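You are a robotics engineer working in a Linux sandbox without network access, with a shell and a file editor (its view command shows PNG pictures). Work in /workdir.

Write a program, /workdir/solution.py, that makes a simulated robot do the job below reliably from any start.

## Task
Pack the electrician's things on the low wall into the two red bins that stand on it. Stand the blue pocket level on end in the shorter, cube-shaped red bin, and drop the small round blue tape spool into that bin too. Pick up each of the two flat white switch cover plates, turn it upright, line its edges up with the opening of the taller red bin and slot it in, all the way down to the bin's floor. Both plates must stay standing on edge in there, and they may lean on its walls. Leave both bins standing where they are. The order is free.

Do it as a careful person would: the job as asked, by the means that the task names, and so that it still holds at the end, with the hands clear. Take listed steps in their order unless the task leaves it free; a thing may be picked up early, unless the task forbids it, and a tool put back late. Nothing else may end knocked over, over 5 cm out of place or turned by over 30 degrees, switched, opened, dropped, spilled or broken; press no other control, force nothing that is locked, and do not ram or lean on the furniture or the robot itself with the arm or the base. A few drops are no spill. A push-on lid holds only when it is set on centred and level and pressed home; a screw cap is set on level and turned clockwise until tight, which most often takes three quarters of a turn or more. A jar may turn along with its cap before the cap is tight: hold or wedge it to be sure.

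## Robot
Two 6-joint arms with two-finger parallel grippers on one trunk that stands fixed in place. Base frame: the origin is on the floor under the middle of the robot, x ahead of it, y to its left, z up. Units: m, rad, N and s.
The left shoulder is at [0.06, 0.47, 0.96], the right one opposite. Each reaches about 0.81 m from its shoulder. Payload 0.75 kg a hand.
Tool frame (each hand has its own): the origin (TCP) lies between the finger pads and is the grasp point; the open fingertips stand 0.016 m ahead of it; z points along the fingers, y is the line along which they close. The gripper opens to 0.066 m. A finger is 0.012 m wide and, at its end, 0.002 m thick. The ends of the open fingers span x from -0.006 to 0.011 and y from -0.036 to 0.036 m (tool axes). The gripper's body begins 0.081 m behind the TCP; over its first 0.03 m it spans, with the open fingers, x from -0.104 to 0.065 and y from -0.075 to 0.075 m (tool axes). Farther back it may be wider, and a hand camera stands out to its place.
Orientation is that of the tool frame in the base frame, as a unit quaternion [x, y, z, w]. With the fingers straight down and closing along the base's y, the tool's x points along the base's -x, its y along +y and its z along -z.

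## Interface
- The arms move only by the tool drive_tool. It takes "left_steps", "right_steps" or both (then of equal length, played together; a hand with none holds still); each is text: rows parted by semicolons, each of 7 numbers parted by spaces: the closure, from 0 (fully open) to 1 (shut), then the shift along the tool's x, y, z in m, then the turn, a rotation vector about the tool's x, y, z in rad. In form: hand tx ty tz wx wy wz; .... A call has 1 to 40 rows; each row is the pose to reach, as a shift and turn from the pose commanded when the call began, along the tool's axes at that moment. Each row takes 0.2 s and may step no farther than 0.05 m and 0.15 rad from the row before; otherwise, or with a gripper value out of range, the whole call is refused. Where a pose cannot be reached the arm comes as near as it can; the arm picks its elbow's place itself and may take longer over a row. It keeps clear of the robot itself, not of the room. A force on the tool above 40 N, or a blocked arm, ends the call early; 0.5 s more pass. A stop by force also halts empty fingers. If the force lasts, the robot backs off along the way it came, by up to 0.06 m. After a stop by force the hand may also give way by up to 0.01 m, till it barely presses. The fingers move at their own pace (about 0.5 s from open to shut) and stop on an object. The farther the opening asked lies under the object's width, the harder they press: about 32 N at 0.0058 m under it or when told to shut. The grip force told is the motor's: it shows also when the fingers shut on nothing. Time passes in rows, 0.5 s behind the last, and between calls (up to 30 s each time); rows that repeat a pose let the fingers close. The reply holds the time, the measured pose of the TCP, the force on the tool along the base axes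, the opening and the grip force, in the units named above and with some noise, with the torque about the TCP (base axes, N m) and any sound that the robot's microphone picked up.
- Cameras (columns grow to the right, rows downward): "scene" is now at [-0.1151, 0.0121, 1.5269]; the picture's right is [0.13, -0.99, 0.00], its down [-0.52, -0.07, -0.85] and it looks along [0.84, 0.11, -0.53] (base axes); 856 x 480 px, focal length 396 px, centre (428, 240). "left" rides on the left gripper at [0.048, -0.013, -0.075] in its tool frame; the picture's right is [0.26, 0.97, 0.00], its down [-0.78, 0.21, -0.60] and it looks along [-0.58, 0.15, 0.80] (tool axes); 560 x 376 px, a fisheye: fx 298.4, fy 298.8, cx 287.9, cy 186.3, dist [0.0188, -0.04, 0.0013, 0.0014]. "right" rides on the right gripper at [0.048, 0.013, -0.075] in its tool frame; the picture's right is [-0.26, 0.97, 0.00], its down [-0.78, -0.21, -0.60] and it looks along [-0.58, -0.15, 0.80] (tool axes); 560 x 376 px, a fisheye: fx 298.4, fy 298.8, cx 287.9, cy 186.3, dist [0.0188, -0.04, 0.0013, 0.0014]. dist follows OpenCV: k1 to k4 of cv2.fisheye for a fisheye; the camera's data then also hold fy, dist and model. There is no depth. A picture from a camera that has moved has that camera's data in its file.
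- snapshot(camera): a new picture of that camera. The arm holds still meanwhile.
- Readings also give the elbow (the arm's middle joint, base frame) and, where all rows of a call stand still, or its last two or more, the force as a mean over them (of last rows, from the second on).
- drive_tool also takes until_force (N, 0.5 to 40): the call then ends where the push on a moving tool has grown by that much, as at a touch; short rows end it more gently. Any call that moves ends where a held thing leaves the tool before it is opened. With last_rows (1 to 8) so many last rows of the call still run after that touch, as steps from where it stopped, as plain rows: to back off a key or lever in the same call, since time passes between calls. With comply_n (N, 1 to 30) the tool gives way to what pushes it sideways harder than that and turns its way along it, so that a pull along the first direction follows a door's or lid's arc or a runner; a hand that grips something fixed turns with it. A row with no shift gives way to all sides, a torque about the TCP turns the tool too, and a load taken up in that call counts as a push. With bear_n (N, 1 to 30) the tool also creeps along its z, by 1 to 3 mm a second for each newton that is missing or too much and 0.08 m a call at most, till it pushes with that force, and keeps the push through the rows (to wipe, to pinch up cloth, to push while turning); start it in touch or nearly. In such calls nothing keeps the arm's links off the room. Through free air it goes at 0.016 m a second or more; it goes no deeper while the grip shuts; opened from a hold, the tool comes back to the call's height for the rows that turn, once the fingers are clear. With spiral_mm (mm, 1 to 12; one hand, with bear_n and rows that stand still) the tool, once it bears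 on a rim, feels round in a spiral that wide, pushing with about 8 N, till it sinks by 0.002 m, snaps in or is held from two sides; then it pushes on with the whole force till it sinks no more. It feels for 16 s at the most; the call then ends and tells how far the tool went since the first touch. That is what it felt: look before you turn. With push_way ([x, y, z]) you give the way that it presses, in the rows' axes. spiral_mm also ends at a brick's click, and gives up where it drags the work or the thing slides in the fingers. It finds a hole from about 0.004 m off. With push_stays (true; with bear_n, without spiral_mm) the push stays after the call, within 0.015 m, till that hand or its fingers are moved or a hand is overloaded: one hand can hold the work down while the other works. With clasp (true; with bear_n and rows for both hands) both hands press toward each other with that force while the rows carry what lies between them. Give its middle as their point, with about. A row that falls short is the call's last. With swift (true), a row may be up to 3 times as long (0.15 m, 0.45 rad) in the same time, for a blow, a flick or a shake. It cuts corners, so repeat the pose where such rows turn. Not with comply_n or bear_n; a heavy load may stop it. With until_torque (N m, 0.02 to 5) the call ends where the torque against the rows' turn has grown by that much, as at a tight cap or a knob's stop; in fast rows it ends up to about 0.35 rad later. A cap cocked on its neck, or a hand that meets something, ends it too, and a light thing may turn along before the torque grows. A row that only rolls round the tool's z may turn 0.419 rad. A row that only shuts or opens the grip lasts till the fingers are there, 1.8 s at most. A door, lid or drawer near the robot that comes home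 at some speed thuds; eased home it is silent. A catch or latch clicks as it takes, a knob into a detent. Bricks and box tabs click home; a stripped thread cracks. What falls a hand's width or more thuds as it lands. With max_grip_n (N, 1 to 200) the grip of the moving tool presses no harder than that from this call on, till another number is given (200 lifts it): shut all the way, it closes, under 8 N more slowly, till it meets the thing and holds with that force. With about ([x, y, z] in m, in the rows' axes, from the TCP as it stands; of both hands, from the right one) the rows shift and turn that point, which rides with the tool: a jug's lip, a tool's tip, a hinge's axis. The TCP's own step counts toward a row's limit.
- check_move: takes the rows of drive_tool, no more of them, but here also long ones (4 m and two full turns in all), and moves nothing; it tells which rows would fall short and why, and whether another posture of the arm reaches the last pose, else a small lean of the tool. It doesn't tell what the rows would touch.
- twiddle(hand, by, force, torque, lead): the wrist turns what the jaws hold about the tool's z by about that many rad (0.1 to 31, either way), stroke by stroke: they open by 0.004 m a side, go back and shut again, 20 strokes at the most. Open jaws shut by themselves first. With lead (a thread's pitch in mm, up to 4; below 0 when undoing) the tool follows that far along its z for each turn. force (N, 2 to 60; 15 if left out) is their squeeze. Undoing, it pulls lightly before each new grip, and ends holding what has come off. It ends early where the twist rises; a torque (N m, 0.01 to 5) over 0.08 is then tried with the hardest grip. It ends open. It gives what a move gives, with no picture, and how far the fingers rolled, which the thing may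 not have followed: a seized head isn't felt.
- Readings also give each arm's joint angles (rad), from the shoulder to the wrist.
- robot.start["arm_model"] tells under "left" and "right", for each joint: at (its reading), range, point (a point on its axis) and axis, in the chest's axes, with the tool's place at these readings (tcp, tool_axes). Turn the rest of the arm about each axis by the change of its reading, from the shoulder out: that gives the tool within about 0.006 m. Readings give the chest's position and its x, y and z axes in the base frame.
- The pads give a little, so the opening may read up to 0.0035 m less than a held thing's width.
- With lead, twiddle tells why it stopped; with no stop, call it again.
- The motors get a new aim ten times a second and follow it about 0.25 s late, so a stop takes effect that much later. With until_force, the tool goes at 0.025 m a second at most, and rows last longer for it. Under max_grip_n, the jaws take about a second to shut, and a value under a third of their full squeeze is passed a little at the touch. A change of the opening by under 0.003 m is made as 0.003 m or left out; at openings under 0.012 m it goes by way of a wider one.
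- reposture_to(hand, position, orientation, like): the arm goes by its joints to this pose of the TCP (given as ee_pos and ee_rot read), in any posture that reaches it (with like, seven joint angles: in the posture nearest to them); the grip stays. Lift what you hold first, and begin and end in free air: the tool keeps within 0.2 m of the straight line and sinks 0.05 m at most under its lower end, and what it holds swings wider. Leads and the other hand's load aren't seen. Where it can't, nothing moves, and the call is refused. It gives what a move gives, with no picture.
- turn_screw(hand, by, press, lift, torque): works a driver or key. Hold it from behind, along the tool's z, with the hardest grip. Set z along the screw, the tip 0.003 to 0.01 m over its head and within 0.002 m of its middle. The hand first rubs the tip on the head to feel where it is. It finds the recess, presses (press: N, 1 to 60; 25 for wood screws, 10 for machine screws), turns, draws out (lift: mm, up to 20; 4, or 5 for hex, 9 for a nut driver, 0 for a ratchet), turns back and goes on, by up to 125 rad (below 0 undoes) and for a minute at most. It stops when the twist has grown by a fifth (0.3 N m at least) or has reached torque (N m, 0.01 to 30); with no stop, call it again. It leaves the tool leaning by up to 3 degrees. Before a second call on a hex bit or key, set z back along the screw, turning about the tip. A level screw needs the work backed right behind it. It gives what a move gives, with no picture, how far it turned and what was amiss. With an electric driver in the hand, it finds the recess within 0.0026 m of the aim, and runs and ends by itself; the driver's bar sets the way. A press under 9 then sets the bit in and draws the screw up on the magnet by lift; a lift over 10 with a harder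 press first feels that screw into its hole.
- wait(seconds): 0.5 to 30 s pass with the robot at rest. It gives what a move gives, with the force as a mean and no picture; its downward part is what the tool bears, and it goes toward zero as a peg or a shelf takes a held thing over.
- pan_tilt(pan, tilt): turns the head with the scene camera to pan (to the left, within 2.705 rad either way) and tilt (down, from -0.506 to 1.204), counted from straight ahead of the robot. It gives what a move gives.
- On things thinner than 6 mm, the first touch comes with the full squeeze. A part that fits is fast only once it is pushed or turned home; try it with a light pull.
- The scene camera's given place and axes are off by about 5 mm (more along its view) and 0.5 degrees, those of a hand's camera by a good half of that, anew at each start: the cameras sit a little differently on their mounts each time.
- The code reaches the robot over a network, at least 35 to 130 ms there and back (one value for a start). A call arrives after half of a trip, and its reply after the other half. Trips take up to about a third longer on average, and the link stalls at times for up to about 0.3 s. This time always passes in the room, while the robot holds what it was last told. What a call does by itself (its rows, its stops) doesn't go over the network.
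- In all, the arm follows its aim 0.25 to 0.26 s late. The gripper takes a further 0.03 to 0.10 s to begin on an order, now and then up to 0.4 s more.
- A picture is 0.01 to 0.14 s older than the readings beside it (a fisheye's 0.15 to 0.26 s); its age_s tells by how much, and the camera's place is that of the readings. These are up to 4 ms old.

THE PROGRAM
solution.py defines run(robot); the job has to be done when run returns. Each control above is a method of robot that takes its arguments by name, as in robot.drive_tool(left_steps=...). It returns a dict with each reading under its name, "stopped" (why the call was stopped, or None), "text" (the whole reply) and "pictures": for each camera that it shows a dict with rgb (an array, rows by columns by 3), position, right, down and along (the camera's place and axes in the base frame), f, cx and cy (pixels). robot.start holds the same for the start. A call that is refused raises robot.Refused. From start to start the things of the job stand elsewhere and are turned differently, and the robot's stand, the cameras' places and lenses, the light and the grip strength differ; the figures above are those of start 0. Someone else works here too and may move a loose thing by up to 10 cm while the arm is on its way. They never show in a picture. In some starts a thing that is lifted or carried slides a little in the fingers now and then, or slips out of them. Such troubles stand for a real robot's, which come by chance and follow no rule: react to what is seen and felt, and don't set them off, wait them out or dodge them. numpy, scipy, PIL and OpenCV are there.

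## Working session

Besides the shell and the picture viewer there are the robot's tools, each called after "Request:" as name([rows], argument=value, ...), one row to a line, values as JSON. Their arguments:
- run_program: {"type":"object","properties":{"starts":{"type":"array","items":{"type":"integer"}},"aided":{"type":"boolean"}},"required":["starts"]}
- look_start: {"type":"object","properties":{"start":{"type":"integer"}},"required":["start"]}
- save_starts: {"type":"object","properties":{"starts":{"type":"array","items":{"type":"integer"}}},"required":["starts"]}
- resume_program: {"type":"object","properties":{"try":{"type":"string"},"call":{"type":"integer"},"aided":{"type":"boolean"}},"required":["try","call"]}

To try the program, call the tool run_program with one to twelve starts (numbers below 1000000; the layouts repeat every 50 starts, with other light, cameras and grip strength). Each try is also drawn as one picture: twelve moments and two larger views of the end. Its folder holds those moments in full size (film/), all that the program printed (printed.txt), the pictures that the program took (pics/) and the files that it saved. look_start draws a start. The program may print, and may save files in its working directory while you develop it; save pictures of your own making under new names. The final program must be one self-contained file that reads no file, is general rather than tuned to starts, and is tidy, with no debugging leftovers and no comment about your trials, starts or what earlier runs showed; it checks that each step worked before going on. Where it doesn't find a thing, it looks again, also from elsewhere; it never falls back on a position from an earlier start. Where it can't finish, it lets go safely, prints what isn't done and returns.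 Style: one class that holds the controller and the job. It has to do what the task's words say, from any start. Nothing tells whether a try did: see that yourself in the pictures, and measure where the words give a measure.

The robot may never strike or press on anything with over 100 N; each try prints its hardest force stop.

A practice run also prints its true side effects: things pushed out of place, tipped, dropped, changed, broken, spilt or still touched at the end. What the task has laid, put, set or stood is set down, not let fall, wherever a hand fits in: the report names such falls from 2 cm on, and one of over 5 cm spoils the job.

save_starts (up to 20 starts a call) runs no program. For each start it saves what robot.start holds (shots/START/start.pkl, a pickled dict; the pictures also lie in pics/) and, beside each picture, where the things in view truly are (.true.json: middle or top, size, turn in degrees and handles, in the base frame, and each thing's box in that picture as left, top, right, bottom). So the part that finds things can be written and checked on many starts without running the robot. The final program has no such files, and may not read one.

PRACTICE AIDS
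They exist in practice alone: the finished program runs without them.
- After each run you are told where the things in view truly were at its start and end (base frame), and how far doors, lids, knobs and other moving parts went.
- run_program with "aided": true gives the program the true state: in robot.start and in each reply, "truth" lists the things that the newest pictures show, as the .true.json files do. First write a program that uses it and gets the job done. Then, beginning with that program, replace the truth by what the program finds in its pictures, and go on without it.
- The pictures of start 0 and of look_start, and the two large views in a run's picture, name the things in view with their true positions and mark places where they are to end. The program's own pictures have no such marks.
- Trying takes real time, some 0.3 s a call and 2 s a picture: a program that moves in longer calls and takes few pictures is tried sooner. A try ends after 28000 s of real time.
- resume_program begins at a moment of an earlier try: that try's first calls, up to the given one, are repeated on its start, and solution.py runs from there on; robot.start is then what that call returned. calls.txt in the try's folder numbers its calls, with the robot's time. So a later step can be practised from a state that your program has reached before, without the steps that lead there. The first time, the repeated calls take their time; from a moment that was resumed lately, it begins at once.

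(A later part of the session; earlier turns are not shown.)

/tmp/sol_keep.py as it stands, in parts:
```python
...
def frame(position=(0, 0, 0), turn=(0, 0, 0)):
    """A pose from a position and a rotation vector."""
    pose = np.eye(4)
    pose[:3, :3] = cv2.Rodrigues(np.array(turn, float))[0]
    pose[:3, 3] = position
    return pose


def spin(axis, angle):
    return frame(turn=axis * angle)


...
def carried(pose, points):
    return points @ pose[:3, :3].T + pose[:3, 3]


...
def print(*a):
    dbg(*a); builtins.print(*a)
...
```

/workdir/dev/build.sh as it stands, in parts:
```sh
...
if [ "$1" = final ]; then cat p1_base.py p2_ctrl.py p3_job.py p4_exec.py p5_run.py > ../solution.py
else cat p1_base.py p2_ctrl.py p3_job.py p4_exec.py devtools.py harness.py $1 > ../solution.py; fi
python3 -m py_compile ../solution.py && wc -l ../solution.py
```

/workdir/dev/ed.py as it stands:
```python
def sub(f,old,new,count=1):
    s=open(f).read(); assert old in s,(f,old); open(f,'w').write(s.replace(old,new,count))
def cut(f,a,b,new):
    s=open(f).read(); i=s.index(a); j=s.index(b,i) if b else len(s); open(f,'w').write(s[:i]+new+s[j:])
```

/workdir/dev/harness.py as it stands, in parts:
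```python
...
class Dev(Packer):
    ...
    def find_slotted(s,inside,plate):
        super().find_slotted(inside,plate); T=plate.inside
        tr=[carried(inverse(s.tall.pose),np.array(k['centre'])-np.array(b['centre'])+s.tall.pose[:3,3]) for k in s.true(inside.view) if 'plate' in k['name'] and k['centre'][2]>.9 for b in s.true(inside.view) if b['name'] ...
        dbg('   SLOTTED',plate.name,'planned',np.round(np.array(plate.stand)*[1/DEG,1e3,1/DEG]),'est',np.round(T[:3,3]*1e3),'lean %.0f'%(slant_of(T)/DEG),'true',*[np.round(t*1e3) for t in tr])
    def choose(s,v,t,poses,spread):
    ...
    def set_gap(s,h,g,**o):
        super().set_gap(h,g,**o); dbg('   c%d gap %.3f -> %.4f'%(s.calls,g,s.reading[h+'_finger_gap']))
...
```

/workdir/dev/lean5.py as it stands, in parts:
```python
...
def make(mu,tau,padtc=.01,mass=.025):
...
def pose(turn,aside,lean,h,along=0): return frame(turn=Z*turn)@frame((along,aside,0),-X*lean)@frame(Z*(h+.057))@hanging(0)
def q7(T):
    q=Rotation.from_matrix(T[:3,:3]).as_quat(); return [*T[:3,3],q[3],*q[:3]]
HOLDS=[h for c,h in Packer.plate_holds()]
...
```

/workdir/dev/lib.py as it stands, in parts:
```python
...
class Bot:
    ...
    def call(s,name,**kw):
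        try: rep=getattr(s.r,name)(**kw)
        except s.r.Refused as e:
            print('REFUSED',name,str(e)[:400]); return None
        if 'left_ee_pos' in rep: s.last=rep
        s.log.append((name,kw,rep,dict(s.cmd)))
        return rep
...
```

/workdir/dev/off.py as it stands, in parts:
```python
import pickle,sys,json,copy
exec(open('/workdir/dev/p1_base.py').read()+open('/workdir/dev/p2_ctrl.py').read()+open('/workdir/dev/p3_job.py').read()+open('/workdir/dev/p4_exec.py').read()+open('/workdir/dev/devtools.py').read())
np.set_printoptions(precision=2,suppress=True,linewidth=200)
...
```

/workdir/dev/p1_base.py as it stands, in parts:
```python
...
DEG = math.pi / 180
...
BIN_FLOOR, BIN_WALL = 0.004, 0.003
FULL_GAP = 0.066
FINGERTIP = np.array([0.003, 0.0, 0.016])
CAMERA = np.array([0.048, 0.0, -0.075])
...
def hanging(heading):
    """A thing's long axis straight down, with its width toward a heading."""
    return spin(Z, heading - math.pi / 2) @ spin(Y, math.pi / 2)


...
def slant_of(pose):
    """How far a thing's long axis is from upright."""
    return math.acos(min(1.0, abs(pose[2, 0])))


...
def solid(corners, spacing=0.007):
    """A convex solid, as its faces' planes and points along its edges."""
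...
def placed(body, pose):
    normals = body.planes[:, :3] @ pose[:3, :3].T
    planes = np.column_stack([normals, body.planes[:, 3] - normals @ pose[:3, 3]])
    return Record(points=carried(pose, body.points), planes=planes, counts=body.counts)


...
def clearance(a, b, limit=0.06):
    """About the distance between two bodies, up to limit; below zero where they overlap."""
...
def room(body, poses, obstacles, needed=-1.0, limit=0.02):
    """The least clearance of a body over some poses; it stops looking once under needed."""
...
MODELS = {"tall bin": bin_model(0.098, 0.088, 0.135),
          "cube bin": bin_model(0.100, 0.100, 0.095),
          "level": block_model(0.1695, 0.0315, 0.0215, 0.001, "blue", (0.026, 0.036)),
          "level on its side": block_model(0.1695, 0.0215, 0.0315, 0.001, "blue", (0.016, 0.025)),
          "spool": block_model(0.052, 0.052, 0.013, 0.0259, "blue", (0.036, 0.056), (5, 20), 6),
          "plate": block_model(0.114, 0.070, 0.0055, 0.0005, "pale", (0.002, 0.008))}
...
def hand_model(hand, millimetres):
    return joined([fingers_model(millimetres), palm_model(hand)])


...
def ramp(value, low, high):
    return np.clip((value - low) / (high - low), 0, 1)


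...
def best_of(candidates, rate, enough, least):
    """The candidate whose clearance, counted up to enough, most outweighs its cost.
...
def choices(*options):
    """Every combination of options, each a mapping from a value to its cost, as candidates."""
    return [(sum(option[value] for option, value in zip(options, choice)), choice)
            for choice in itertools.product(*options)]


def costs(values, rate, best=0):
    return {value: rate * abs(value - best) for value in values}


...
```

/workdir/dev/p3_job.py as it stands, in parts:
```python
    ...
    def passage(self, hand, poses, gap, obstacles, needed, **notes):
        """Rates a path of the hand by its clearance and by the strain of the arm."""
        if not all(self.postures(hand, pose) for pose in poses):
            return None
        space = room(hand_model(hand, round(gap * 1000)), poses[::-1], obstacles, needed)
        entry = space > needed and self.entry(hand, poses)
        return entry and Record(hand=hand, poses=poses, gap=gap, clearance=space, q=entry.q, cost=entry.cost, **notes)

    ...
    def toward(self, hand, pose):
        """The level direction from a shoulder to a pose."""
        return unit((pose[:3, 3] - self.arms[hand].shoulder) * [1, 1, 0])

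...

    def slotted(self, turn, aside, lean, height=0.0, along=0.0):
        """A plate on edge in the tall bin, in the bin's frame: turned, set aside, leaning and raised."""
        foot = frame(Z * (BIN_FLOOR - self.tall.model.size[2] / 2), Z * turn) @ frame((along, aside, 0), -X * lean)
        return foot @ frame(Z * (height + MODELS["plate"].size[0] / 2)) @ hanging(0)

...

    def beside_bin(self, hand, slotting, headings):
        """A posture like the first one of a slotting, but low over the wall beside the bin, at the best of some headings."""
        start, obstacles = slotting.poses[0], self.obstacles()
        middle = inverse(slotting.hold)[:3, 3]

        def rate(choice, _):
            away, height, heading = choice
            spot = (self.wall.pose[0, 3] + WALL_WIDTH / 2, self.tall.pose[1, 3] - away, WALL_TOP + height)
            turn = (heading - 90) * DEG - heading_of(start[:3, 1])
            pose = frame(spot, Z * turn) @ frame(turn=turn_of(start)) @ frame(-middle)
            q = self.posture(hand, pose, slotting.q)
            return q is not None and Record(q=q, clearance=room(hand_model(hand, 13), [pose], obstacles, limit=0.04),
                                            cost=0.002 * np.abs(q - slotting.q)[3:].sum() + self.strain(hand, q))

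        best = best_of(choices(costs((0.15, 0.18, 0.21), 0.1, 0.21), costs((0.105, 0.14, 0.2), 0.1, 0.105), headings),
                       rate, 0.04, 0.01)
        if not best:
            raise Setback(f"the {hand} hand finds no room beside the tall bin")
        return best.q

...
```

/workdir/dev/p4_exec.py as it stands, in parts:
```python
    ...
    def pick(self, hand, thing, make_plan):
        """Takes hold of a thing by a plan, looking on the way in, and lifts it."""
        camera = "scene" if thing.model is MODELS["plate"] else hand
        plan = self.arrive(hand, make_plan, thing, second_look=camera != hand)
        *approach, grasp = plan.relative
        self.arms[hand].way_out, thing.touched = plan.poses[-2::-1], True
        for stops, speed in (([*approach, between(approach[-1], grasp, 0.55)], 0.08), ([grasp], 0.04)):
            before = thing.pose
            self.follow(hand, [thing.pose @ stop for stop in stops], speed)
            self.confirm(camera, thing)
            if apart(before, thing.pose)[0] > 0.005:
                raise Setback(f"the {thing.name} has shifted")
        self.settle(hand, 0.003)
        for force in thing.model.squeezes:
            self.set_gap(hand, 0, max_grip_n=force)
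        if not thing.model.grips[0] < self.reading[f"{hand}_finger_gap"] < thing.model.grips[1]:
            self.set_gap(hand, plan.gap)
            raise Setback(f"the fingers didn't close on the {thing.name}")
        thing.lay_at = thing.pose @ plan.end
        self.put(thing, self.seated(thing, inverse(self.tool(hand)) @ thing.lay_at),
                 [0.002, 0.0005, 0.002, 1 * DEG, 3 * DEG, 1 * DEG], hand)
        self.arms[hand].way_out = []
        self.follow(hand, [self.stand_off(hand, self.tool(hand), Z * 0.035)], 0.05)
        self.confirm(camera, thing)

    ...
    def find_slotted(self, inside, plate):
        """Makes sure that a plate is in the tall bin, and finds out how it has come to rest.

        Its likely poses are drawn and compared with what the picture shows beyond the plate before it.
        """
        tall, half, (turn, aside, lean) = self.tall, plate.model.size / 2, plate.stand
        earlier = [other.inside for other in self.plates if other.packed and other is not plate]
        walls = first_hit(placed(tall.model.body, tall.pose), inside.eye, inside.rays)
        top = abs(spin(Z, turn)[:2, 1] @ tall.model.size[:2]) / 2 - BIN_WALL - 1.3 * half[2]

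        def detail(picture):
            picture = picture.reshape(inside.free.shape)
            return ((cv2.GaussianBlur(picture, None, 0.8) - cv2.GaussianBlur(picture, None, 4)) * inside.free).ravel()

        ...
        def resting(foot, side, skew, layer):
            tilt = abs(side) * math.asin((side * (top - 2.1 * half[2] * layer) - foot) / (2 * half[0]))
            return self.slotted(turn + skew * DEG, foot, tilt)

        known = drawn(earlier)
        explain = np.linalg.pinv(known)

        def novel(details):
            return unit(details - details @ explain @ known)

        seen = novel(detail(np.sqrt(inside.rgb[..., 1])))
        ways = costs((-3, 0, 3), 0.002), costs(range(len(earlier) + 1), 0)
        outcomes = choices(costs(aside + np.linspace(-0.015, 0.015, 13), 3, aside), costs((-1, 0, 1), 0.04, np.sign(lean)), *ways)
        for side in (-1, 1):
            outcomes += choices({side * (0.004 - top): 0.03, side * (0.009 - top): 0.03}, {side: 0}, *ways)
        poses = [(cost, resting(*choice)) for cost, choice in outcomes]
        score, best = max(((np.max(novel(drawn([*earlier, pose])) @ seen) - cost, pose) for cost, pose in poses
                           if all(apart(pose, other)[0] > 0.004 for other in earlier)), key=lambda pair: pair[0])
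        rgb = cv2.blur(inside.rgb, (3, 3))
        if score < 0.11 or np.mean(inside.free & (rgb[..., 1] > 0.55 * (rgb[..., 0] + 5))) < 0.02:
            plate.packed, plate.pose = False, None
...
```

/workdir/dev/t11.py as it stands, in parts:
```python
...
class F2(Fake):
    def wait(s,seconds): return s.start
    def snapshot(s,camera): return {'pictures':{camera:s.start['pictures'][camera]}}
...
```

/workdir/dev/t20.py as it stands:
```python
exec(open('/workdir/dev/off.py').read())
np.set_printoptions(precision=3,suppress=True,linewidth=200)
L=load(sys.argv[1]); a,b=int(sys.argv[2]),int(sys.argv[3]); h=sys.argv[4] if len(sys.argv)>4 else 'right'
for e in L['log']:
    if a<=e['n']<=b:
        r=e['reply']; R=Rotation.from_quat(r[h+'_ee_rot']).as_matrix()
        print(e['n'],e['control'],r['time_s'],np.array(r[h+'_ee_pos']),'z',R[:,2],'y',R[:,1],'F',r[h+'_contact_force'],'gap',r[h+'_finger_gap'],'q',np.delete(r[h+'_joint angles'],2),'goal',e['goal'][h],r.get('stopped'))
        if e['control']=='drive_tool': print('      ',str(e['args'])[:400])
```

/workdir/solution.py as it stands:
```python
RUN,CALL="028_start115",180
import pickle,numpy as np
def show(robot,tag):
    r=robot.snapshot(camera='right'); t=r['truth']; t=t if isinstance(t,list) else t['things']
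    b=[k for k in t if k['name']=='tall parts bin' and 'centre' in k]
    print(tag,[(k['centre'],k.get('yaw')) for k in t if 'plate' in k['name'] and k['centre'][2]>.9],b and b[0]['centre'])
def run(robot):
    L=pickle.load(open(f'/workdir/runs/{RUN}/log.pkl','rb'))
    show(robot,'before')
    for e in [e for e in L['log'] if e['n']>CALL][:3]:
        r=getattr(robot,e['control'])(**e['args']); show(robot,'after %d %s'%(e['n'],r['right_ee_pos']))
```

```bash
cd /workdir/dev; cat > rel.py <<'EOF'
import pickle,numpy as np
def show(robot,tag):
    r=robot.snapshot(camera='right'); t=r['truth']; t=t if isinstance(t,list) else t['things']
    b=[k for k in t if k['name']=='tall parts bin' and 'centre' in k]
    print(tag,[(k['centre'],k.get('yaw')) for k in t if 'plate' in k['name'] and k['centre'][2]>.9],b and b[0]['centre'])
def run(robot):
    c=1-GAP/.066
    r=robot.drive_tool(right_steps='; '.join([f'{c:.4f} 0 0 0 0 0 0']*3)); print(r['right_finger_gap'],r['stopped'])
    robot.wait(seconds=1.5); show(robot,'after')
EOF
(echo "GAP=0.03"; cat rel.py) > ../solution.py; cat lean7.py | head -80; python3 t20.py 028_start115 176 183 right 2>&1 | cut -c1-220
```

```text
exec(open('/workdir/dev/lean6.py').read().split("if __name__")[0])
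CF=[(.195,.02,.066,.01),(.195,.045,.033,.01),(.18,.01,.033,.01),(.21,.01,.02,.01),(.195,.02,.033,.02),(.18,.08,.066,.01),(.21,.06,.03,.006),(.195,.03,.04,.006)]
MD=[(make(mu,tau,tc),rate) for mu,tau,rate,tc in CF]
def ens(a,l,n=8,**k):
    rng=np.random.default_rng(1); out=[]
    for h,hk in ((10,2),(19,2),(28,3),(40,6)):
        r=np.array([trial(m,d,rng,a,l,h+rng.uniform(-3,3),hk,rate=rate*rng.uniform(.85,1.15),**k)[0] for (m,d),rate in MD for _ in range(n)])
        out.append('%2.0f/%2.0f/%2.0f'%(100*np.mean(r>28),100*np.mean(r<4),100*np.mean(r<-28)))
    print('foot',a,'lean',l,k,' '.join(out),flush=True)
if __name__=='__main__':
  if sys.argv[1]=='a':
    for l in (4,6.5,9,12): ens(4,l)
    for l in (0,2,4,6.5): ens(4,l,v=.015)
  else:
    for l in (0,2,4,6.5,9): ens(4,l,v=.03)
    ens(4,6.5,side=4); ens(4,6.5,vz=-.03); ens(4,6.5,vz=.04)
176 drive_tool 206.6 [ 0.56  -0.131  1.053] z [ 0.149  0.497 -0.855] y [ 0.986 -0.012  0.165] F [-27.5, -14.4, -12.3] gap 0.0044 q [0.471 0.681 0.66  0.389 1.415 2.026] goal [0.475 0.681 0.66  0.39  1.415 2.023] None
       {'right_steps': '1.00000 0.00352 -0.00094 0.00175 0.00071 0.00398 -0.00635; 1.00000 0.00352 -0.00094 0.00175 0.00071 0.00398 -0.00635'}
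177 wait 207.6 [ 0.56  -0.131  1.053] z [ 0.15   0.496 -0.856] y [ 0.986 -0.012  0.166] F [-25.4, -13.6, -10.6] gap 0.0044 q [0.473 0.682 0.658 0.389 1.415 2.026] goal [0.475 0.681 0.66  0.39  1.415 2.023] None
179 drive_tool 209.4 [ 0.568 -0.127  1.027] z [ 0.122  0.471 -0.874] y [ 0.991 -0.011  0.132] F [-28.7, -16.2, -10.4] gap 0.0044 q [0.475 0.763 0.586 0.374 1.443 2.042] goal [0.477 0.766 0.577 0.376 1.454 2.046] None
       {'right_steps': '1.00000 -0.00107 0.00034 0.00240 0.00312 -0.00306 0.00194; 1.00000 -0.00355 0.00113 0.00799 0.01040 -0.01021 0.00650; 1.00000 -0.00712 0.00224 0.01597 0.02076 -0.02044 0.01308; 1.00000 -0.01070 0.
180 drive_tool 211.0 [ 0.571 -0.125  1.   ] z [ 0.1    0.456 -0.884] y [ 0.994 -0.001  0.112] F [-28.7, -15.9, -8.8] gap 0.0044 q [0.476 0.803 0.597 0.37  1.426 2.026] goal [0.476 0.791 0.608 0.376 1.423 2.029] None
       {'right_steps': '1.00000 -0.00242 0.00006 0.00500 0.00272 -0.00218 -0.00585; 1.00000 -0.00498 0.00014 0.01018 0.00680 -0.00497 -0.00462; 1.00000 -0.00864 0.00025 0.01760 0.01261 -0.00896 -0.00282; 1.00000 -0.01231
181 drive_tool 213.0 [ 0.571 -0.125  1.   ] z [ 0.1    0.456 -0.884] y [ 0.994 -0.001  0.112] F [10.8, 5.2, 3.8] gap 0.0135 q [0.476 0.801 0.6   0.37  1.424 2.026] goal [0.476 0.791 0.608 0.376 1.423 2.029] None
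       {'right_steps': '0.80303 0.00000 0.00000 0.00000 0.00000 0.00000 0.00000; 0.80303 0.00000 0.00000 0.00000 0.00000 0.00000 0.00000; 0.80303 0.00000 0.00000 0.00000 0.00000 0.00000 0.00000'}
182 drive_tool 215.0 [ 0.571 -0.122  1.057] z [ 0.242  0.56  -0.792] y [ 0.959 -0.011  0.285] F [26.9, 14.1, 8.3] gap 0.0135 q [0.471 0.623 0.791 0.426 1.223 1.92 ] goal [0.469 0.621 0.804 0.429 1.219 1.919] None
       {'right_steps': '0.80303 0.01341 0.00090 -0.02582 -0.04028 0.03117 -0.01921; 0.80303 0.01678 0.00178 -0.03194 -0.06144 0.04692 -0.03068; 0.80303 0.01972 0.00440 -0.04148 -0.09366 0.06869 -0.04358; 0.80303 0.02455 
183 drive_tool 216.8 [ 0.539 -0.144  1.068] z [ 0.24   0.561 -0.792] y [ 0.958 -0.003  0.287] F [23.0, 11.7, 7.7] gap 0.0135 q [0.461 0.44  1.066 0.452 1.145 1.861] goal [0.457 0.44  1.071 0.452 1.148 1.863] None
       {'right_steps': '0.80303 -0.00061 -0.00207 -0.00204 0.00045 -0.00003 -0.00025; 0.80303 -0.00205 -0.00691 -0.00680 0.00146 -0.00012 -0.00075; 0.80303 -0.00411 -0.01384 -0.01363 0.00283 -0.00028 -0.00132; 0.80303 -0
```

Request:
resume_program(try="028_start115", call=180, aided=true)

```text
start 115: the program ran to its end; ended at 215 s after 3 calls; force stops 0; side effects: switch cover is still touched; picture: runs/031_start115/film.png
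truly, at the start (base frame, m): pocket level middle [0.572, 0.197, 0.883], turned -88.0 degrees; thread tape spool middle [0.596, 0.027, 0.878], turned -145.0 degrees; switch cover plate middle [0.557, -0.323, 0.875], turned -2.0 degrees; switch cover plate middle [0.56, -0.447, 0.875], turned -90.0 degrees; tall parts bin middle [0.589, -0.13, 0.939], turned -90.0 degrees
truly, at the end (base frame, m): pocket level middle [0.57, 0.34, 0.961], turned 60.0 degrees; switch cover plate middle [0.57, -0.136, 0.933], turned 0.0 degrees; tall parts bin top [0.581, -0.132, 0.876], turned -92.0 degrees; switch cover plate middle [0.56, -0.447, 0.875], turned -90.0 degrees; tall parts bin middle [0.581, -0.132, 0.939], turned -92.0 degrees; shed door key middle [0.531, 0.619, 0.873], turned to -0.0 degrees (shut -22.0, open 22.0); key bunch middle [0.57, 0.557, 0.879], turned -90.0 degrees; side door key middle [0.57, 0.639, 0.873], turned to 0.0 degrees (shut -22.0, open 22.0); parts bin middle [0.588, 0.367, 0.919], turned 2.0 degrees; front door key middle [0.609, 0.619, 0.873], turned to 0.0 degrees (shut -22.0, open 22.0)
truly, parts that move: shed door key turns from -22 (shut) to 22 (open) degrees: -0 at the start, -0 to -0 on the way, -0 at the end; side door key turns from -22 (shut) to 22 (open) degrees: 0 at the start, 0 to 0 on the way, 0 at the end; front door key turns from -22 (shut) to 22 (open) degrees: 0 at the start, 0 to 0 on the way, 0 at the end
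0.0304 None
after [([0.57, -0.136, 0.933], 0.0)] [0.581, -0.132, 0.939]
```

Request:
resume_program(try="028_start27", call=218, aided=true)

```text
start 27: the program ran to its end; ended at 254 s after 3 calls; force stops 0; side effects: none; picture: runs/032_start27/film.png
truly, at the start (base frame, m): pocket level middle [0.535, 0.306, 0.883], turned -83.0 degrees; thread tape spool middle [0.599, 0.137, 0.878], turned -150.0 degrees; switch cover plate middle [0.55, -0.23, 0.875], turned -90.0 degrees; switch cover plate middle [0.56, -0.347, 0.875], turned -90.0 degrees; bottle cap middle [0.575, -0.59, 1.162], turned -90.0 degrees; steel water bottle middle [0.575, -0.59, 0.997], turned -90.0 degrees; sealed wire nut pack middle [0.564, -0.476, 0.906], turned -100.0 degrees; tall parts bin middle [0.579, -0.007, 0.939], turned -128.0 degrees
truly, at the end (base frame, m): pocket level middle [0.584, 0.522, 0.961], turned 20.0 degrees; parts bin top [0.559, 0.514, 0.876], turned -95.0 degrees; thread tape spool middle [0.541, 0.501, 0.882], turned -78.0 degrees; switch cover plate middle [0.579, -0.004, 0.922], turned -37.0 degrees; tall parts bin top [0.579, -0.007, 0.876], turned -127.0 degrees; switch cover plate middle [0.56, -0.347, 0.875], turned -90.0 degrees; tall parts bin middle [0.579, -0.007, 0.939], turned -127.0 degrees; parts bin middle [0.559, 0.514, 0.919], turned -95.0 degrees; shed door key middle [0.531, 0.719, 0.873], turned to -0.0 degrees (shut -22.0, open 22.0); key bunch middle [0.57, 0.657, 0.879], turned -90.0 degrees
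truly, parts that move: shed door key turns from -22 (shut) to 22 (open) degrees: -0 at the start, -0 to -0 on the way, -0 at the end; front door key turns from -22 (shut) to 22 (open) degrees: 0 at the start, 0 to 0 on the way, 0 at the end; side door key turns from -22 (shut) to 22 (open) degrees: 0 at the start, 0 to 0 on the way, 0 at the end
0.0304 None
after [([0.579, -0.004, 0.922], -37.0)] [0.579, -0.007, 0.939]
```

```bash
cd /workdir/dev; cat lean6.py; head -50 lean5.py
```

```text
exec(open('/workdir/dev/lean5.py').read().split("def trial")[0])
def trial(m,d,rng,a,l,h,k,v=0.,vz=0.,side=0.,err=2.,turn=0,gap=.013,rate=.066,ret=False):
    mujoco.mj_resetData(m,d); e=rng.normal(size=10); way=spin(Z,turn)[:3,1]
    late=rng.uniform(.03,.1); pre=.1
    T=pose(turn+1.5*e[0]*DEG,(a+1.5*e[1])*1e-3,(l+.8*e[2])*DEG,max(.5,h+e[3])*1e-3,e[4]*1e-3*(turn==0))
    vel=way*v+Z*vz
    T=frame(-vel*(pre+.065+.05))@T
    H=T@HOLDS[k]; d.qpos[:7]=q7(T); d.qpos[7:14]=q7(H); d.qpos[14:16]=.0027
    d.qvel[:3]=vel
    def run(t,vel=None,target=None):
        for i in range(int(t/.002)):
            d.qvel[6:12]=0
            if vel is not None: d.qvel[6:9]=vel
            if target is not None: d.ctrl[:]=np.minimum(d.ctrl+rate*.002,target)
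            mujoco.mj_step(m,d)
    run(pre+late,vel); run(.28-late,vel,gap/2); run(.4,target=gap/2)
    kick=err*e[5]
    run(.2,Z*.02+way*(side+kick)*1e-3/.2); run(.2,Z*.06+way*(side*.5-kick*.5)*1e-3/.2); run(.2,Z*.06); run(.5)
    R=d.xmat[1].reshape(3,3); up=R[:,0]*np.sign(R[2,0])
    return math.degrees(math.asin(up@way)),(d.xpos[1]-up*.057)@way*1e3-a
def stats(m,d,n,*a,**k):
    rng=np.random.default_rng(1); r,f=np.array([trial(m,d,rng,*a,**k) for _ in range(n)]).T; ok=(r>4)&(r<28)
    return '%2.0f/%2.0f/%2.0f(%+3.0f,%1.0f)'%(100*np.mean(r>28),100*np.mean(r<4),100*np.mean(r<-28),f[ok].mean() if ok.any() else 0,f[ok].std() if ok.any() else 0)
if __name__=='__main__':
    print('skid fwd / not fwd / skid back;  drops 13 19 25 32 40')
    for tau,rate,tc in ((.02,.066,.01),(.045,.066,.01),(.045,.033,.01),(.01,.033,.01),(.01,.02,.01),(.045,.066,.02),(.02,.066,.02),(.02,.033,.02),(.08,.066,.01)):
        m,d=make(.195,tau,tc)
        print(tau,rate,tc,' '.join(stats(m,d,30,4,6.5,h,k,rate=rate) for h,k in ((13,2),(19,2),(25,3),(32,3),(40,6))),flush=True)
exec(open('/workdir/dev/off.py').read())
import mujoco
def make(mu,tau,padtc=.01,mass=.025):
    walls=''
    for ax,half in ((0,.049),(1,.044)):
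        for s in (-1,1):
            tilt=math.atan(.005/.131); c=half-.003-.0025+.005
            if ax==0: walls+=f'<geom type="box" size=".005 .06 .066" pos="{s*c} 0 .0655" euler="0 {s*tilt} 0"/>'
            else: walls+=f'<geom type="box" size=".06 .005 .066" pos="0 {s*c} .0655" euler="{-s*tilt} 0 0"/>'
    fing=''.join(f'<body><joint name="f{k}" type="slide" axis="0 {s} 0" damping="{11000*tau}" armature=".2"/><geom contype="2" conaffinity="0" priority="1" type="box" size=".006 .001 .012" pos=".003 {s*.001} .004" mass=".05" friction="1 .01 .0001" condim="4" solref="{padtc} 1" solimp=".95 .99 .001"/></body>' for k,s in enumerate((-1,1)))
    x=f'''<mujoco><compiler angle="radian"/><option timestep="0.002" cone="elliptic" impratio="10" integrator="implicitfast"/><default><geom friction="{mu} .005 .0001" solref=".01 1"/></default><worldbody><geom type="plane" size="3 3 1"/>{walls}
    <body><freejoint/><geom conaffinity="3" type="box" size=".057 .035 .00275" mass="{mass}"/></body>
    <body name="h" gravcomp="1"><inertial pos="0 0 0" mass="1000" diaginertia="100 100 100"/><freejoint/>{fing}</body></worldbody>
    <actuator><position joint="f0" kp="11000"/><position joint="f1" kp="11000"/></actuator></mujoco>'''
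    m=mujoco.MjModel.from_xml_string(x); return m,mujoco.MjData(m)
def pose(turn,aside,lean,h,along=0): return frame(turn=Z*turn)@frame((along,aside,0),-X*lean)@frame(Z*(h+.057))@hanging(0)
def q7(T):
    q=Rotation.from_matrix(T[:3,:3]).as_quat(); return [*T[:3,3],q[3],*q[:3]]
HOLDS=[h for c,h in Packer.plate_holds()]
def trial(m,d,rng,a,l,h,k,side=0.,err=0.,turn=0,gap=.013):
    mujoco.mj_resetData(m,d); e=rng.normal(size=10)
    T=pose(turn+e[0]*DEG,(a+1.3*e[1])*1e-3,(l+.5*e[2])*DEG,max(.5,h+e[3])*1e-3,e[4]*1e-3*(turn==0))
    H=T@HOLDS[k]; d.qpos[:7]=q7(T); d.qpos[7:14]=q7(H); d.qpos[14:16]=.0027; way=spin(Z,turn)[:3,1]
    def run(t,vel=None,target=None):
        for i in range(int(t/.002)):
            d.qvel[6:12]=0
            if vel is not None: d.qvel[6:9]=vel
            if target is not None: d.ctrl[:]=np.minimum(d.ctrl+.066*.002,target)
            mujoco.mj_step(m,d)
    run(.1); run(.6,target=gap/2)
    kick=err*e[5]
    run(.2,Z*.02+way*(side+kick)*1e-3/.2); run(.2,Z*.06+way*(side*.5-kick*.5)*1e-3/.2); run(.3,Z*.06); run(.6)
    R=d.xmat[1].reshape(3,3); up=R[:,0]*np.sign(R[2,0])
    return math.degrees(math.asin(up@way))
def stats(m,d,n,*a,**k):
    rng=np.random.default_rng(1); r=np.array([trial(m,d,rng,*a,**k) for _ in range(n)])
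    return '%2.0f/%2.0f/%2.0f'%(100*np.mean(r>28),100*np.mean(r<4),100*np.mean(r<-28))
if __name__=='__main__':
    print('skid fwd / not fwd / skid back;  drops 8 13 19 25 32 40')
    for tau in (.01,.04):
        m,d=make(.195,tau)
        for k in (2,3,6):
            for l in (6.5,9):
                print('tau',tau,'hold',k,'lean',l,' '.join(stats(m,d,20,4,l,h,k,err=2.5) for h in (8,13,19,25,32,40)),flush=True)
```

```bash
cd /workdir/dev; cat > lean8.py <<'EOF'
exec(open('/workdir/dev/lean5.py').read().split("def trial")[0])
CF=[(.195,.02,.066,.01),(.195,.045,.033,.01),(.18,.01,.033,.01),(.21,.01,.02,.01),(.195,.02,.033,.02),(.18,.08,.066,.01),(.21,.06,.03,.006),(.195,.03,.04,.006)]
MD=[(make(mu,tau,tc),rate) for mu,tau,rate,tc in CF]
def trial(m,d,rng,a,l0,l1,dur,when,h,k,rate,piv=0.,tau=.1):
    """lean goes l0->l1 in dur s (first-order lag tau); the gripper starts at when+U(.03,.1) after the ramp's start; piv: pivot below foot"""
    mujoco.mj_resetData(m,d); e=rng.normal(size=10); way=Y
    E=pose(1.5*e[0]*DEG,(a+1.5*e[1])*1e-3,(l1+.8*e[2])*DEG,max(.5,h+e[3])*1e-3,e[4]*1e-3)
    p=carried(E,X*.057)-Z*piv
    def at(s): return frame(p,X*(l1-l0)*(1-s)*DEG)@frame(-p)@E
    T=at(0); H=T@HOLDS[k]; d.qpos[:7]=q7(T); d.qpos[7:14]=q7(H); d.qpos[14:16]=.0027
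    t0=when+rng.uniform(.03,.1); s=0; wl=H[:3,:3].T@X
    for i in range(-50,int((max(t0,dur)+.5)/.002)):
        t=i*.002; ds=(min(1,max(0,t/dur))-s)/tau; s+=ds*.002; w=-(l1-l0)*DEG*ds
        r=d.qpos[7:10]-p; d.qvel[6:9]=(0,-w*r[2],w*r[1]); d.qvel[9:12]=wl*w
        if t>t0: d.ctrl[:]=np.minimum(d.ctrl+rate*.002,.0065)
        mujoco.mj_step(m,d)
    for i in range(450):
        d.qvel[6:12]=0; d.qvel[8]=.06*(i<300); mujoco.mj_step(m,d)
    R=d.xmat[1].reshape(3,3); up=R[:,0]*np.sign(R[2,0])
    return math.degrees(math.asin(up@way))
def ens(a,l0,l1,dur,when,n=6,**k):
    rng=np.random.default_rng(1); out=[]
    for h,hk in ((12,2),(19,2),(28,3),(40,6)):
        r=np.array([trial(m,d,rng,a,l0,l1,dur,when,h+rng.uniform(-3,3),hk,rate*rng.uniform(.85,1.15),**k) for (m,d),rate in MD for _ in range(n)])
        out.append('%2.0f/%2.0f/%2.0f'%(100*np.mean(r>28),100*np.mean(r<4),100*np.mean(r<-28)))
    print('foot',a,'lean',l0,l1,'dur',dur,'when',when,k,' '.join(out),flush=True)
if __name__=='__main__':
  if sys.argv[1]=='a':
    ens(4,6.5,6.5,.2,0); ens(0,0,0,.2,0); ens(2,1.5,1.5,.2,0); ens(2,3,3,.2,0); ens(1,6.5,6.5,.2,0); ens(4,10,10,.2,0); ens(4,13,13,.2,0)
  else:
    for w in (0,.1,.2,.3): ens(4,-6,7,.4,w)
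    for w in (-.1,0,.1): ens(4,-4,7,.2,w)
EOF
(time python3 lean8.py a) > /tmp/a.txt 2>&1 & (time python3 lean8.py b) > /tmp/b.txt 2>&1; wait; cat /tmp/a.txt /tmp/b.txt
```

```text
foot 4 lean 6.5 6.5 dur 0.2 when 0 {}  0/ 0/ 0  0/21/ 8  0/25/21  0/42/29
foot 0 lean 0 0 dur 0.2 when 0 {}  0/100/ 0  0/100/ 0  0/100/ 0  0/100/ 0
foot 2 lean 1.5 1.5 dur 0.2 when 0 {}  0/92/ 0  0/94/ 0  0/90/ 0  0/90/ 0
foot 2 lean 3 3 dur 0.2 when 0 {}  0/38/ 0  0/35/ 0  0/56/ 0  0/29/ 4
foot 1 lean 6.5 6.5 dur 0.2 when 0 {}  0/ 0/ 0  0/21/ 2  0/25/12  0/42/29
foot 4 lean 10 10 dur 0.2 when 0 {}  0/ 0/ 0  0/10/10  0/29/23  0/33/12
foot 4 lean 13 13 dur 0.2 when 0 {}  0/ 0/ 0  0/ 0/ 0  0/ 8/ 4  2/23/21

real	0m15.446s
user	0m15.126s
sys	0m0.069s
foot 4 lean -6 7 dur 0.4 when 0 {}  0/ 0/ 0  0/62/ 0  0/83/ 0  0/77/ 0
foot 4 lean -6 7 dur 0.4 when 0.1 {}  0/ 0/ 0  0/17/ 0  0/12/ 0  0/ 6/ 0
foot 4 lean -6 7 dur 0.4 when 0.2 {}  0/ 0/ 0  0/12/ 4  0/23/ 6  0/31/ 8
foot 4 lean -6 7 dur 0.4 when 0.3 {}  0/ 0/ 0  0/10/ 8  0/17/12  0/25/10
foot 4 lean -4 7 dur 0.2 when -0.1 {}  0/ 0/ 0  0/50/ 0  0/62/ 2  0/52/ 6
foot 4 lean -4 7 dur 0.2 when 0 {}  0/ 0/ 0  0/ 6/ 0  0/25/ 2  0/27/ 8
foot 4 lean -4 7 dur 0.2 when 0.1 {}  0/ 2/ 0  0/17/ 4  0/31/15  0/15/ 8

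real	0m17.086s
user	0m16.604s
sys	0m0.099s
```

```bash
cd /workdir/dev; cat > lean9.py <<'EOF'
src=open('/workdir/dev/lean5.py').read().split("def trial")[0].replace("{fing}</body></worldbody>",'{fing}</body><body><freejoint/><geom conaffinity="3" type="box" size=".057 .035 .00275" mass="{mass}"/></body></worldbody>')
exec(src)
CF=[(.195,.02,.066,.01),(.195,.045,.033,.01),(.18,.01,.033,.01),(.21,.01,.02,.01),(.195,.02,.033,.02),(.18,.08,.066,.01),(.21,.06,.03,.006),(.195,.03,.04,.006)]
MD=[(make(mu,tau,tc),rate) for mu,tau,rate,tc in CF]
def lean_of(d,b):
    R=d.xmat[b].reshape(3,3); up=R[:,0]*np.sign(R[2,0]); return math.degrees(math.asin(up[1]))
def release(m,d,rng,a,l,h,k,rate,le):
    e=rng.normal(size=10)
    T=pose(1.5*e[0]*DEG,(a+1.8*e[1])*1e-3,(l+le*e[2])*DEG,max(.5,h+e[3])*1e-3,e[4]*1e-3)@spin(Z,1.0*e[7]*DEG)
    H=T@HOLDS[k]; d.qpos[:7]=q7(T); d.qpos[7:14]=q7(H); d.qpos[14:16]=.0027; d.qvel[:14]=0; d.ctrl[:]=0
    for i in range(1000):
        t=i*.002; d.qvel[6:12]=0
        if t>.1: d.ctrl[:]=np.minimum(d.ctrl+rate*.002,.0065)
        if .7<t<1.3: d.qvel[6:9]=(0,(e[5] if t<.9 else -.5*e[5] if t<1.1 else 0)*.01,.02 if t<.9 else .06)
        mujoco.mj_step(m,d)
    return lean_of(d,1)
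def first(a,l,le=1.2,n=8):
    rng=np.random.default_rng(1); out=[]
    for h,hk in ((5,2),(12,2),(19,2),(28,3),(40,6)):
        r=[]
        for (m,d),rate in MD:
            for _ in range(n):
                mujoco.mj_resetData(m,d); d.qpos[16:19]=(1,1,.1); r.append(release(m,d,rng,a,l,h+rng.uniform(-3,3),hk,rate*rng.uniform(.85,1.15),le))
        r=np.array(r); out.append('%2.0f/%2.0f/%2.0f'%(100*np.mean(r>4),100*np.mean(r<-4),100*np.mean(abs(r)>28)))
    print('first fwd/back/skid foot',a,'lean',l,le,' '.join(out),flush=True)
def second(a1,side,a,l,le=1.2,n=6):
    rng=np.random.default_rng(1); out=[]
    for h,hk in ((8,2),(19,2),(28,3),(40,6)):
        r=[]
        for (m,d),rate in MD:
            for _ in range(n):
                mujoco.mj_resetData(m,d); f=a1+1.8*rng.normal()
                d.qpos[16:23]=q7(pose(0,f*1e-3,abs(side)*math.asin((side*37.5-f)/114),.0012*abs(side)+.0001))
                l2=release(m,d,rng,a+f-a1,l,h+rng.uniform(-3,3),hk,rate*rng.uniform(.85,1.15),le); r.append((l2,lean_of(d,5)))
        r=np.array(r); out.append('%2.0f/%2.0f/%2.0f'%(100*np.mean(r[:,0]>4),100*np.mean(r[:,0]<-4),100*np.mean(abs(r).max(1)>28)))
    print('second after',a1,side,'foot',a,'lean',l,' '.join(out),flush=True)
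if __name__=='__main__':
  if sys.argv[1]=='a':
    for a,l in ((0,0),(3,0),(6,0),(3,1),(6,1),(3,2),(9,1)): first(a,l)
    first(3,0,2); first(6,0,2)
  else:
    for a1,side in ((3,0),(3,1),(6,0)):
        for a,l in ((a1-13,0),(a1-13,-2),(a1-13,-6.5),(a1-17,-2)): second(a1,side,a,l)
EOF
(time python3 lean9.py a) > /tmp/a.txt 2>&1 & (time python3 lean9.py b) > /tmp/b.txt 2>&1; wait; cat /tmp/a.txt /tmp/b.txt
```

```text
first fwd/back/skid foot 0 lean 0 1.2  2/ 3/ 0  0/ 0/ 0  2/ 0/ 0  5/ 3/ 0  3/ 2/ 0
first fwd/back/skid foot 3 lean 0 1.2  2/ 3/ 0  0/ 0/ 0  2/ 0/ 0  5/ 3/ 0  3/ 2/ 0
first fwd/back/skid foot 6 lean 0 1.2  2/ 3/ 2  0/ 0/ 0  2/ 0/ 0  5/ 3/ 0  3/ 2/ 0
first fwd/back/skid foot 3 lean 1 1.2  6/ 0/ 0  5/ 0/ 0 11/ 2/ 0  9/ 2/ 0  6/ 2/ 2
first fwd/back/skid foot 6 lean 1 1.2  6/ 0/ 0  5/ 0/ 0 11/ 2/ 0  9/ 2/ 2  6/ 2/ 2
first fwd/back/skid foot 3 lean 2 1.2 27/ 0/ 0 20/ 0/ 0 34/ 2/ 0 19/ 3/ 0 33/ 3/ 2
first fwd/back/skid foot 9 lean 1 1.2  6/ 0/ 0  5/ 0/ 0 11/ 2/ 2  9/ 2/ 2  6/ 2/ 2
first fwd/back/skid foot 3 lean 0 2  6/ 6/ 0  3/ 6/ 0 16/ 3/ 0 11/12/ 2  8/ 9/ 0
first fwd/back/skid foot 6 lean 0 2  6/ 6/ 2  3/ 6/ 0 16/ 3/ 2 11/12/ 3  8/ 9/ 0

real	0m41.729s
user	0m41.444s
sys	0m0.051s
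second after 3 0 foot -10 lean 0  2/ 2/ 0  0/ 4/ 0  0/ 0/ 0  0/ 0/ 0
second after 3 0 foot -10 lean -2  0/29/ 0  0/29/ 0  0/31/ 0  0/31/ 0
second after 3 0 foot -10 lean -6.5  0/94/ 0 10/85/ 2 29/71/15 23/56/17
second after 3 0 foot -14 lean -2  0/31/ 0  2/29/ 0  0/31/ 0  0/27/ 0
second after 3 1 foot -10 lean 0  2/ 2/ 0  0/ 4/ 0  0/ 0/ 0  2/ 0/ 0
second after 3 1 foot -10 lean -2  0/29/ 0  2/29/ 0  0/31/ 0  0/31/ 0
second after 3 1 foot -10 lean -6.5  0/94/ 0 10/85/ 2 29/71/10 23/56/17
second after 3 1 foot -14 lean -2  0/31/ 0  2/29/ 0  0/31/ 0  0/27/ 0
second after 6 0 foot -7 lean 0  2/ 2/ 0  0/ 4/ 0  0/ 0/ 0  0/ 0/ 0
second after 6 0 foot -7 lean -2  0/31/ 0  0/29/ 0  0/31/ 0  0/29/ 0
second after 6 0 foot -7 lean -6.5  0/94/ 0 10/85/ 2 29/71/10 23/56/15
second after 6 0 foot -11 lean -2  0/31/ 0  2/29/ 0  0/31/ 0  0/31/ 0

real	0m37.424s
user	0m37.088s
sys	0m0.061s
```

```bash
cd /workdir/dev; rm -rf bak; mkdir bak; cp p[1-5]_*.py harness.py bak/; cat > e1.py <<'EOF'
from ed import *
cut('p3_job.py','    def slotted(self','    def beside_bin','''    def slotted(self, turn, aside, height=0.0, lean=0.0):
        """A plate on edge in the tall bin, in the bin's frame: turned, set aside, raised and leaning."""
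        foot = frame(Z * (BIN_FLOOR - self.tall.model.size[2] / 2), Z * turn) @ frame(Y * aside, -X * lean)
        return foot @ frame(Z * (height + MODELS["plate"].size[0] / 2)) @ hanging(0)

    def plan_slotting(self, hand, plate, holds):
        """How to lower a plate into the tall bin, for the best of some holds (each with its cost).

        The plate is let go upright and near the middle, where its foot won't skid whichever
        wall it may come to lean on. On the way in it keeps well clear of the other plate,
        and it leans toward the robot as far as the reach needs.
        """
        tall, length = self.tall, plate.model.size[0]
        depth = tall.model.size[2] - BIN_FLOOR
        back = tall.pose[:3, :3].T @ np.cross(self.toward(hand, tall.pose), Z)
        obstacles, walls = self.obstacles(plate), placed(tall.model.body, tall.pose)
        first = next((other for other in self.plates if other.packed), None)
        taken = [placed(solid(first.model.skins[0] * [1, 1.3, 1]), first.pose)] if first else []
        landing = 0.03 if first and slant_of(first.pose) > 30 * DEG else 0.005

        def on_the_way(turn, aside, drop, tip, height):
            share = min(1.0, (height - drop) / (depth - drop))
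            if first:
                beside = carried(spin(Z, -turn) @ first.inside, X * length / 2)[1]
                aside += share * (math.copysign(0.019, aside - beside) - aside)
            tip *= DEG * share ** 1.7
            pose = self.slotted(turn, aside, height + 0.035 * math.sin(tip))
            pivot = carried(pose, X * (length - np.clip(depth - height, 0, length)) / 2)
            return frame(pivot, back * tip) @ frame(-pivot) @ pose

        def plate_room(pose):
            """The room round the plate; deep in the bin the tapered walls may guide it."""
            body = placed(plate.model.body, tall.pose @ pose)
            guided = 0.0035 * ramp(pose[2, 3], 0.06, 0.01)
            return min([clearance(body, walls, 0.02) + guided] + [clearance(body, other, 0.02) - 0.001 for other in taken])

        def way_in(hold, stand, drop, tip, needed):
            path = [on_the_way(*stand, drop, tip, height) for height in (depth + 0.014, *np.linspace(depth - 0.012, drop, 5))]
            plan = self.passage(hand, [tall.pose @ pose @ hold for pose in path], PLATE_GAP, obstacles, needed,
                                path=path, hold=hold, stand=stand, choice=(np.round(stand, 3), drop, tip))
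            if plan:
                plan.clearance = min(plan.clearance, footings[stand], *map(plate_room, path[:-1]))
                plan.cost += tip * 0.00003
            return plan

        def rate(choice, needed):
            stand, k, drop = choice
            last = tall.pose @ self.slotted(*stand, drop) @ holds[k][1]
            if footings[stand] <= needed or not self.passage(hand, [last], PLATE_GAP, obstacles, needed):
                return None
            return best_of([(tip * 0.00003, tip) for tip in (0, 8, 16, 24, 32)],
                           partial(way_in, holds[k][1], stand, drop), 0.005, needed)

        turns = {k * math.pi / 2: 0.003 * (k % 2) for k in range(4)
                 if spin(Z, k * math.pi / 2)[:3, 0] @ np.cross(Z, back) > -0.5}
        asides = costs(np.arange(-0.03, 0.031, 0.002), 0.3) if first else {-0.003: 0, 0.003: 0}
        footings = {stand: plate_room(self.slotted(*stand, landing)) for stand in itertools.product(turns, asides)}
        stands = {stand: cost for cost, stand in choices(turns, asides) if footings[stand] > 0.0015}
        drops = {drop: 0.1 * drop + 4 * drop ** 2 for drop in (0.001, 0.006, 0.011, 0.016, 0.021, 0.026, 0.032, 0.038, 0.044)
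                 if drop > landing - 0.01}
        return best_of(choices(stands, dict(enumerate(cost for cost, _ in holds)), drops), rate, 0.005, 0.0015)

''')
sub('p1_base.py','FULL_GAP = 0.066\n','FULL_GAP, PLATE_GAP = 0.066, 0.013\n')
sub('p3_job.py','room(hand_model(hand, 13), [pose]','room(hand_model(hand, round(PLATE_GAP * 1000)), [pose]')
sub('p4_exec.py','tall, half, (turn, aside, lean) = self.tall','tall, half, (turn, aside) = self.tall')
sub('p4_exec.py','return self.slotted(turn + skew * DEG, foot, tilt)','return self.slotted(turn + skew * DEG, foot, lean=tilt)')
sub('p4_exec.py','costs((-1, 0, 1), 0.04, np.sign(lean))','costs((-1, 0, 1), 0.04)')
sub('p4_exec.py','''            self.set_gap(hand, 0, max_grip_n=force)
''','''            with suppress(Setback):  # A slide from the spool's flange onto its core stops the call.
                self.set_gap(hand, 0, max_grip_n=force)
''')
sub('harness.py',"np.array(plate.stand)*[1/DEG,1e3,1/DEG]","np.array(plate.stand)*[1/DEG,1e3]")
EOF
python3 e1.py; cat t42.py; cat t13.py
```

```text
exec(open('t13.py').read().split("if __name__")[0])
# slotting plans over bin places and yaws
np.set_printoptions(precision=2,suppress=True,linewidth=200)
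P=layout(28); holds=P.plate_holds()
P.spool.pose=P.level.pose=None
for x,y in eval(sys.argv[1]):
  for rel in eval(sys.argv[2]):
    P.tall.pose=frame((x,y,WALL_TOP+.0675)); P.tall.pose=P.tall.pose@spin(Z,heading_of(P.toward('right',P.tall.pose))+rel*DEG)
    s='D %.3f rel %3d'%(np.linalg.norm((P.tall.pose[:3,3]-P.arms['right'].shoulder)[:2]),rel)
    for pl in P.plates: pl.pose=None; pl.packed=False
    for pl in P.plates:
        t0=time.time(); p=P.plan_slotting('right',pl,holds); t1=time.time()
        if not p: s+=' | NONE %.1fs'%(t1-t0); break
        s+=' | %.1fs turn %3.0f foot %3.0f lean %3.0f hold %2.0f/%3.0f drop %2.0f tip %2d cl %.1f bend %.2f'%(t1-t0,wrapped(p.stand[0],math.pi)/DEG,p.stand[1]*1e3*np.sign(p.stand[2]),p.stand[2]/DEG,heading_of(p.hold[:3,2])/DEG,carried(p.hold,FINGERTIP)[1]*1e3,p.choice[1]*1e3,p.choice[2],p.clearance*1e3,min(q[2] for q in P.trace('right',subdivided(p.poses,.025,.2),p.q))-P.arms['right'].crook)
        turn,aside,lean=p.stand; t=round(turn/(math.pi/2))*math.pi/2
        rest=np.sign(lean)*math.asin(((.0375 if abs(math.sin(t))<.1 else .0425)-aside*np.sign(lean))/.114)
        pl.pose=P.tall.pose@P.slotted(t,aside,rest); pl.packed=True
    print(s,flush=True)
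exec(open('off.py').read())
import os
def layout(s):
    st=pickle.load(open(f'../shots/{s}/start.pkl','rb')); P=Packer(Fake(st)); T={}
    for c in ('scene','left','right'):
        for k in json.load(open(f'../shots/{s}/pics/000_{c}.true.json'))['things']:
            if 'yaw' in k and 'centre' in k: T[(k['name'],round(k['centre'][1],3))]=k
    P.put(P.wall,frame((.512,0,WALL_TOP)),[0]*6)
    for n,t in P.things.items():
        if n=='wall': continue
        c=sorted([k for (m,_),k in T.items() if m==TRUE_NAME[n]],key=lambda k:-k['centre'][1])
        if n=='second plate': c=c[1:]
        if c: k=c[0]; t.pose=frame((*k['centre'][:2],WALL_TOP+t.model.size[2]/2),Z*k['yaw']*DEG)
    if P.cube.pose is None:
        keys=[k for (m,_),k in T.items() if m=='key bunch']; y=keys[0]['centre'][1]-.137 if keys else max(.42,P.level.pose[1,3]+.15)
        P.cube.pose=frame((.57,y,WALL_TOP+.0475),Z*s*.3)
    if P.tall.pose is None: P.tall.pose=frame((.57,-.14,WALL_TOP+.0675))
    P.fence_off(); return P
if __name__=='__main__':
  for s in map(int,sys.argv[2:]):
    P=layout(s); print('== start',s,'rel yaw %.0f'%(wrapped(heading_of(P.tall.pose[:3,0])-heading_of(P.toward('right',P.tall.pose)),math.pi)/DEG))
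    if 'l' in sys.argv[1]:
        t0=time.time(); p=P.plan_level('left'); t1=time.time()
        if not p: print('  NO LEVEL'); continue
        g=inverse(p.hold); st=P.plan_standing('left',g)
        print('  level %.1fs up %.3f tilt %.0f cam %+.1f cl %.3f q'%(t1-t0,-carried(p.hold,FINGERTIP)[0],math.degrees(math.asin(p.hold[0,2])),p.hold[0,0],p.clearance),p.q,'stand cl %.3f'%st.clearance,st.q)
        P.level.pose=P.cube.pose@st.path[-1]; P.level.packed=True
        t0=time.time(); p=P.plan_spool('left',P.spool.pose)
        if not p:
            p=P.plan_spool('right',P.spool.pose); print('  RELAY',p and (p.clearance,p.q)); continue
        P.spool.pose=inverse(p.hold); P.spool.holder='left'; d=P.plan_drop('left')
        print('  spool %.1fs tilt %.0f cl %.3f'%(time.time()-t0,math.degrees(math.acos(-p.hold[2,2]*.99999)),p.clearance),p.q,'drop',d and ('%.3f'%d.clearance,d.path[-1][:3,3]*1e3,round(math.degrees(math.acos(-d.poses[-1][2,2]*.99999))),d.q))
    if 'p' in sys.argv[1]:
      for pl in P.plates:
        t0=time.time(); holds=P.plate_holds()
        p=P.plan_slotting('right',pl,holds); t1=time.time()
        print('  slot %.1fs D %.3f'%(t1-t0,np.linalg.norm((P.tall.pose[:3,3]-P.arms['right'].shoulder)[:2])),p and 'skew %.0f aside %.0f lean %.0f drop %.0f tip %d cl %.1f'%(wrapped(p.stand[0],math.pi)/DEG,p.stand[1]*1e3*np.sign(p.stand[2]),p.stand[2]/DEG,p.choice[1]*1e3,p.choice[2],p.clearance*1e3),end='')
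        if not p: break
        if 's' in sys.argv[1]:
          for n in range(8):
            k=P.plan_pickup('right',pl,pl.pose,p.hold)
            if k: print('    pickup cl %.4f'%k.clearance,k.q); break
            t0=time.time(); d=P.plan_sliding('right',pl,p.hold)
            if not d: print('    NO SLIDE'); break
            print('    slide %.1fs'%(time.time()-t0),pl.pose[:2,3]*1e3,round(heading_of(pl.pose[:3,0])/DEG),'->',d.finish[:2,3]*1e3,round(heading_of(d.finish[:3,0])/DEG),'n',len(d.poses)-1,'sweep %.4f hand %.4f gap %.3f tilt %.0f'%(d.sweep,d.stroke.clearance,d.stroke.gap,math.degrees(math.acos(-d.stroke.hold[2,2]*.99999))))
            pl.pose=d.finish
        turn,aside,lean=p.stand; pl.pose=None
        rest=np.sign(lean)*math.asin(((.0375 if abs(math.sin(turn))<.1 else .0425)-aside*np.sign(lean))/.114); print('      rest %.0f hold %.0f'%(rest/DEG,heading_of(p.hold[:3,2])/DEG))
        pl.pose=P.tall.pose@P.slotted(turn,aside,rest); pl.packed=True
```

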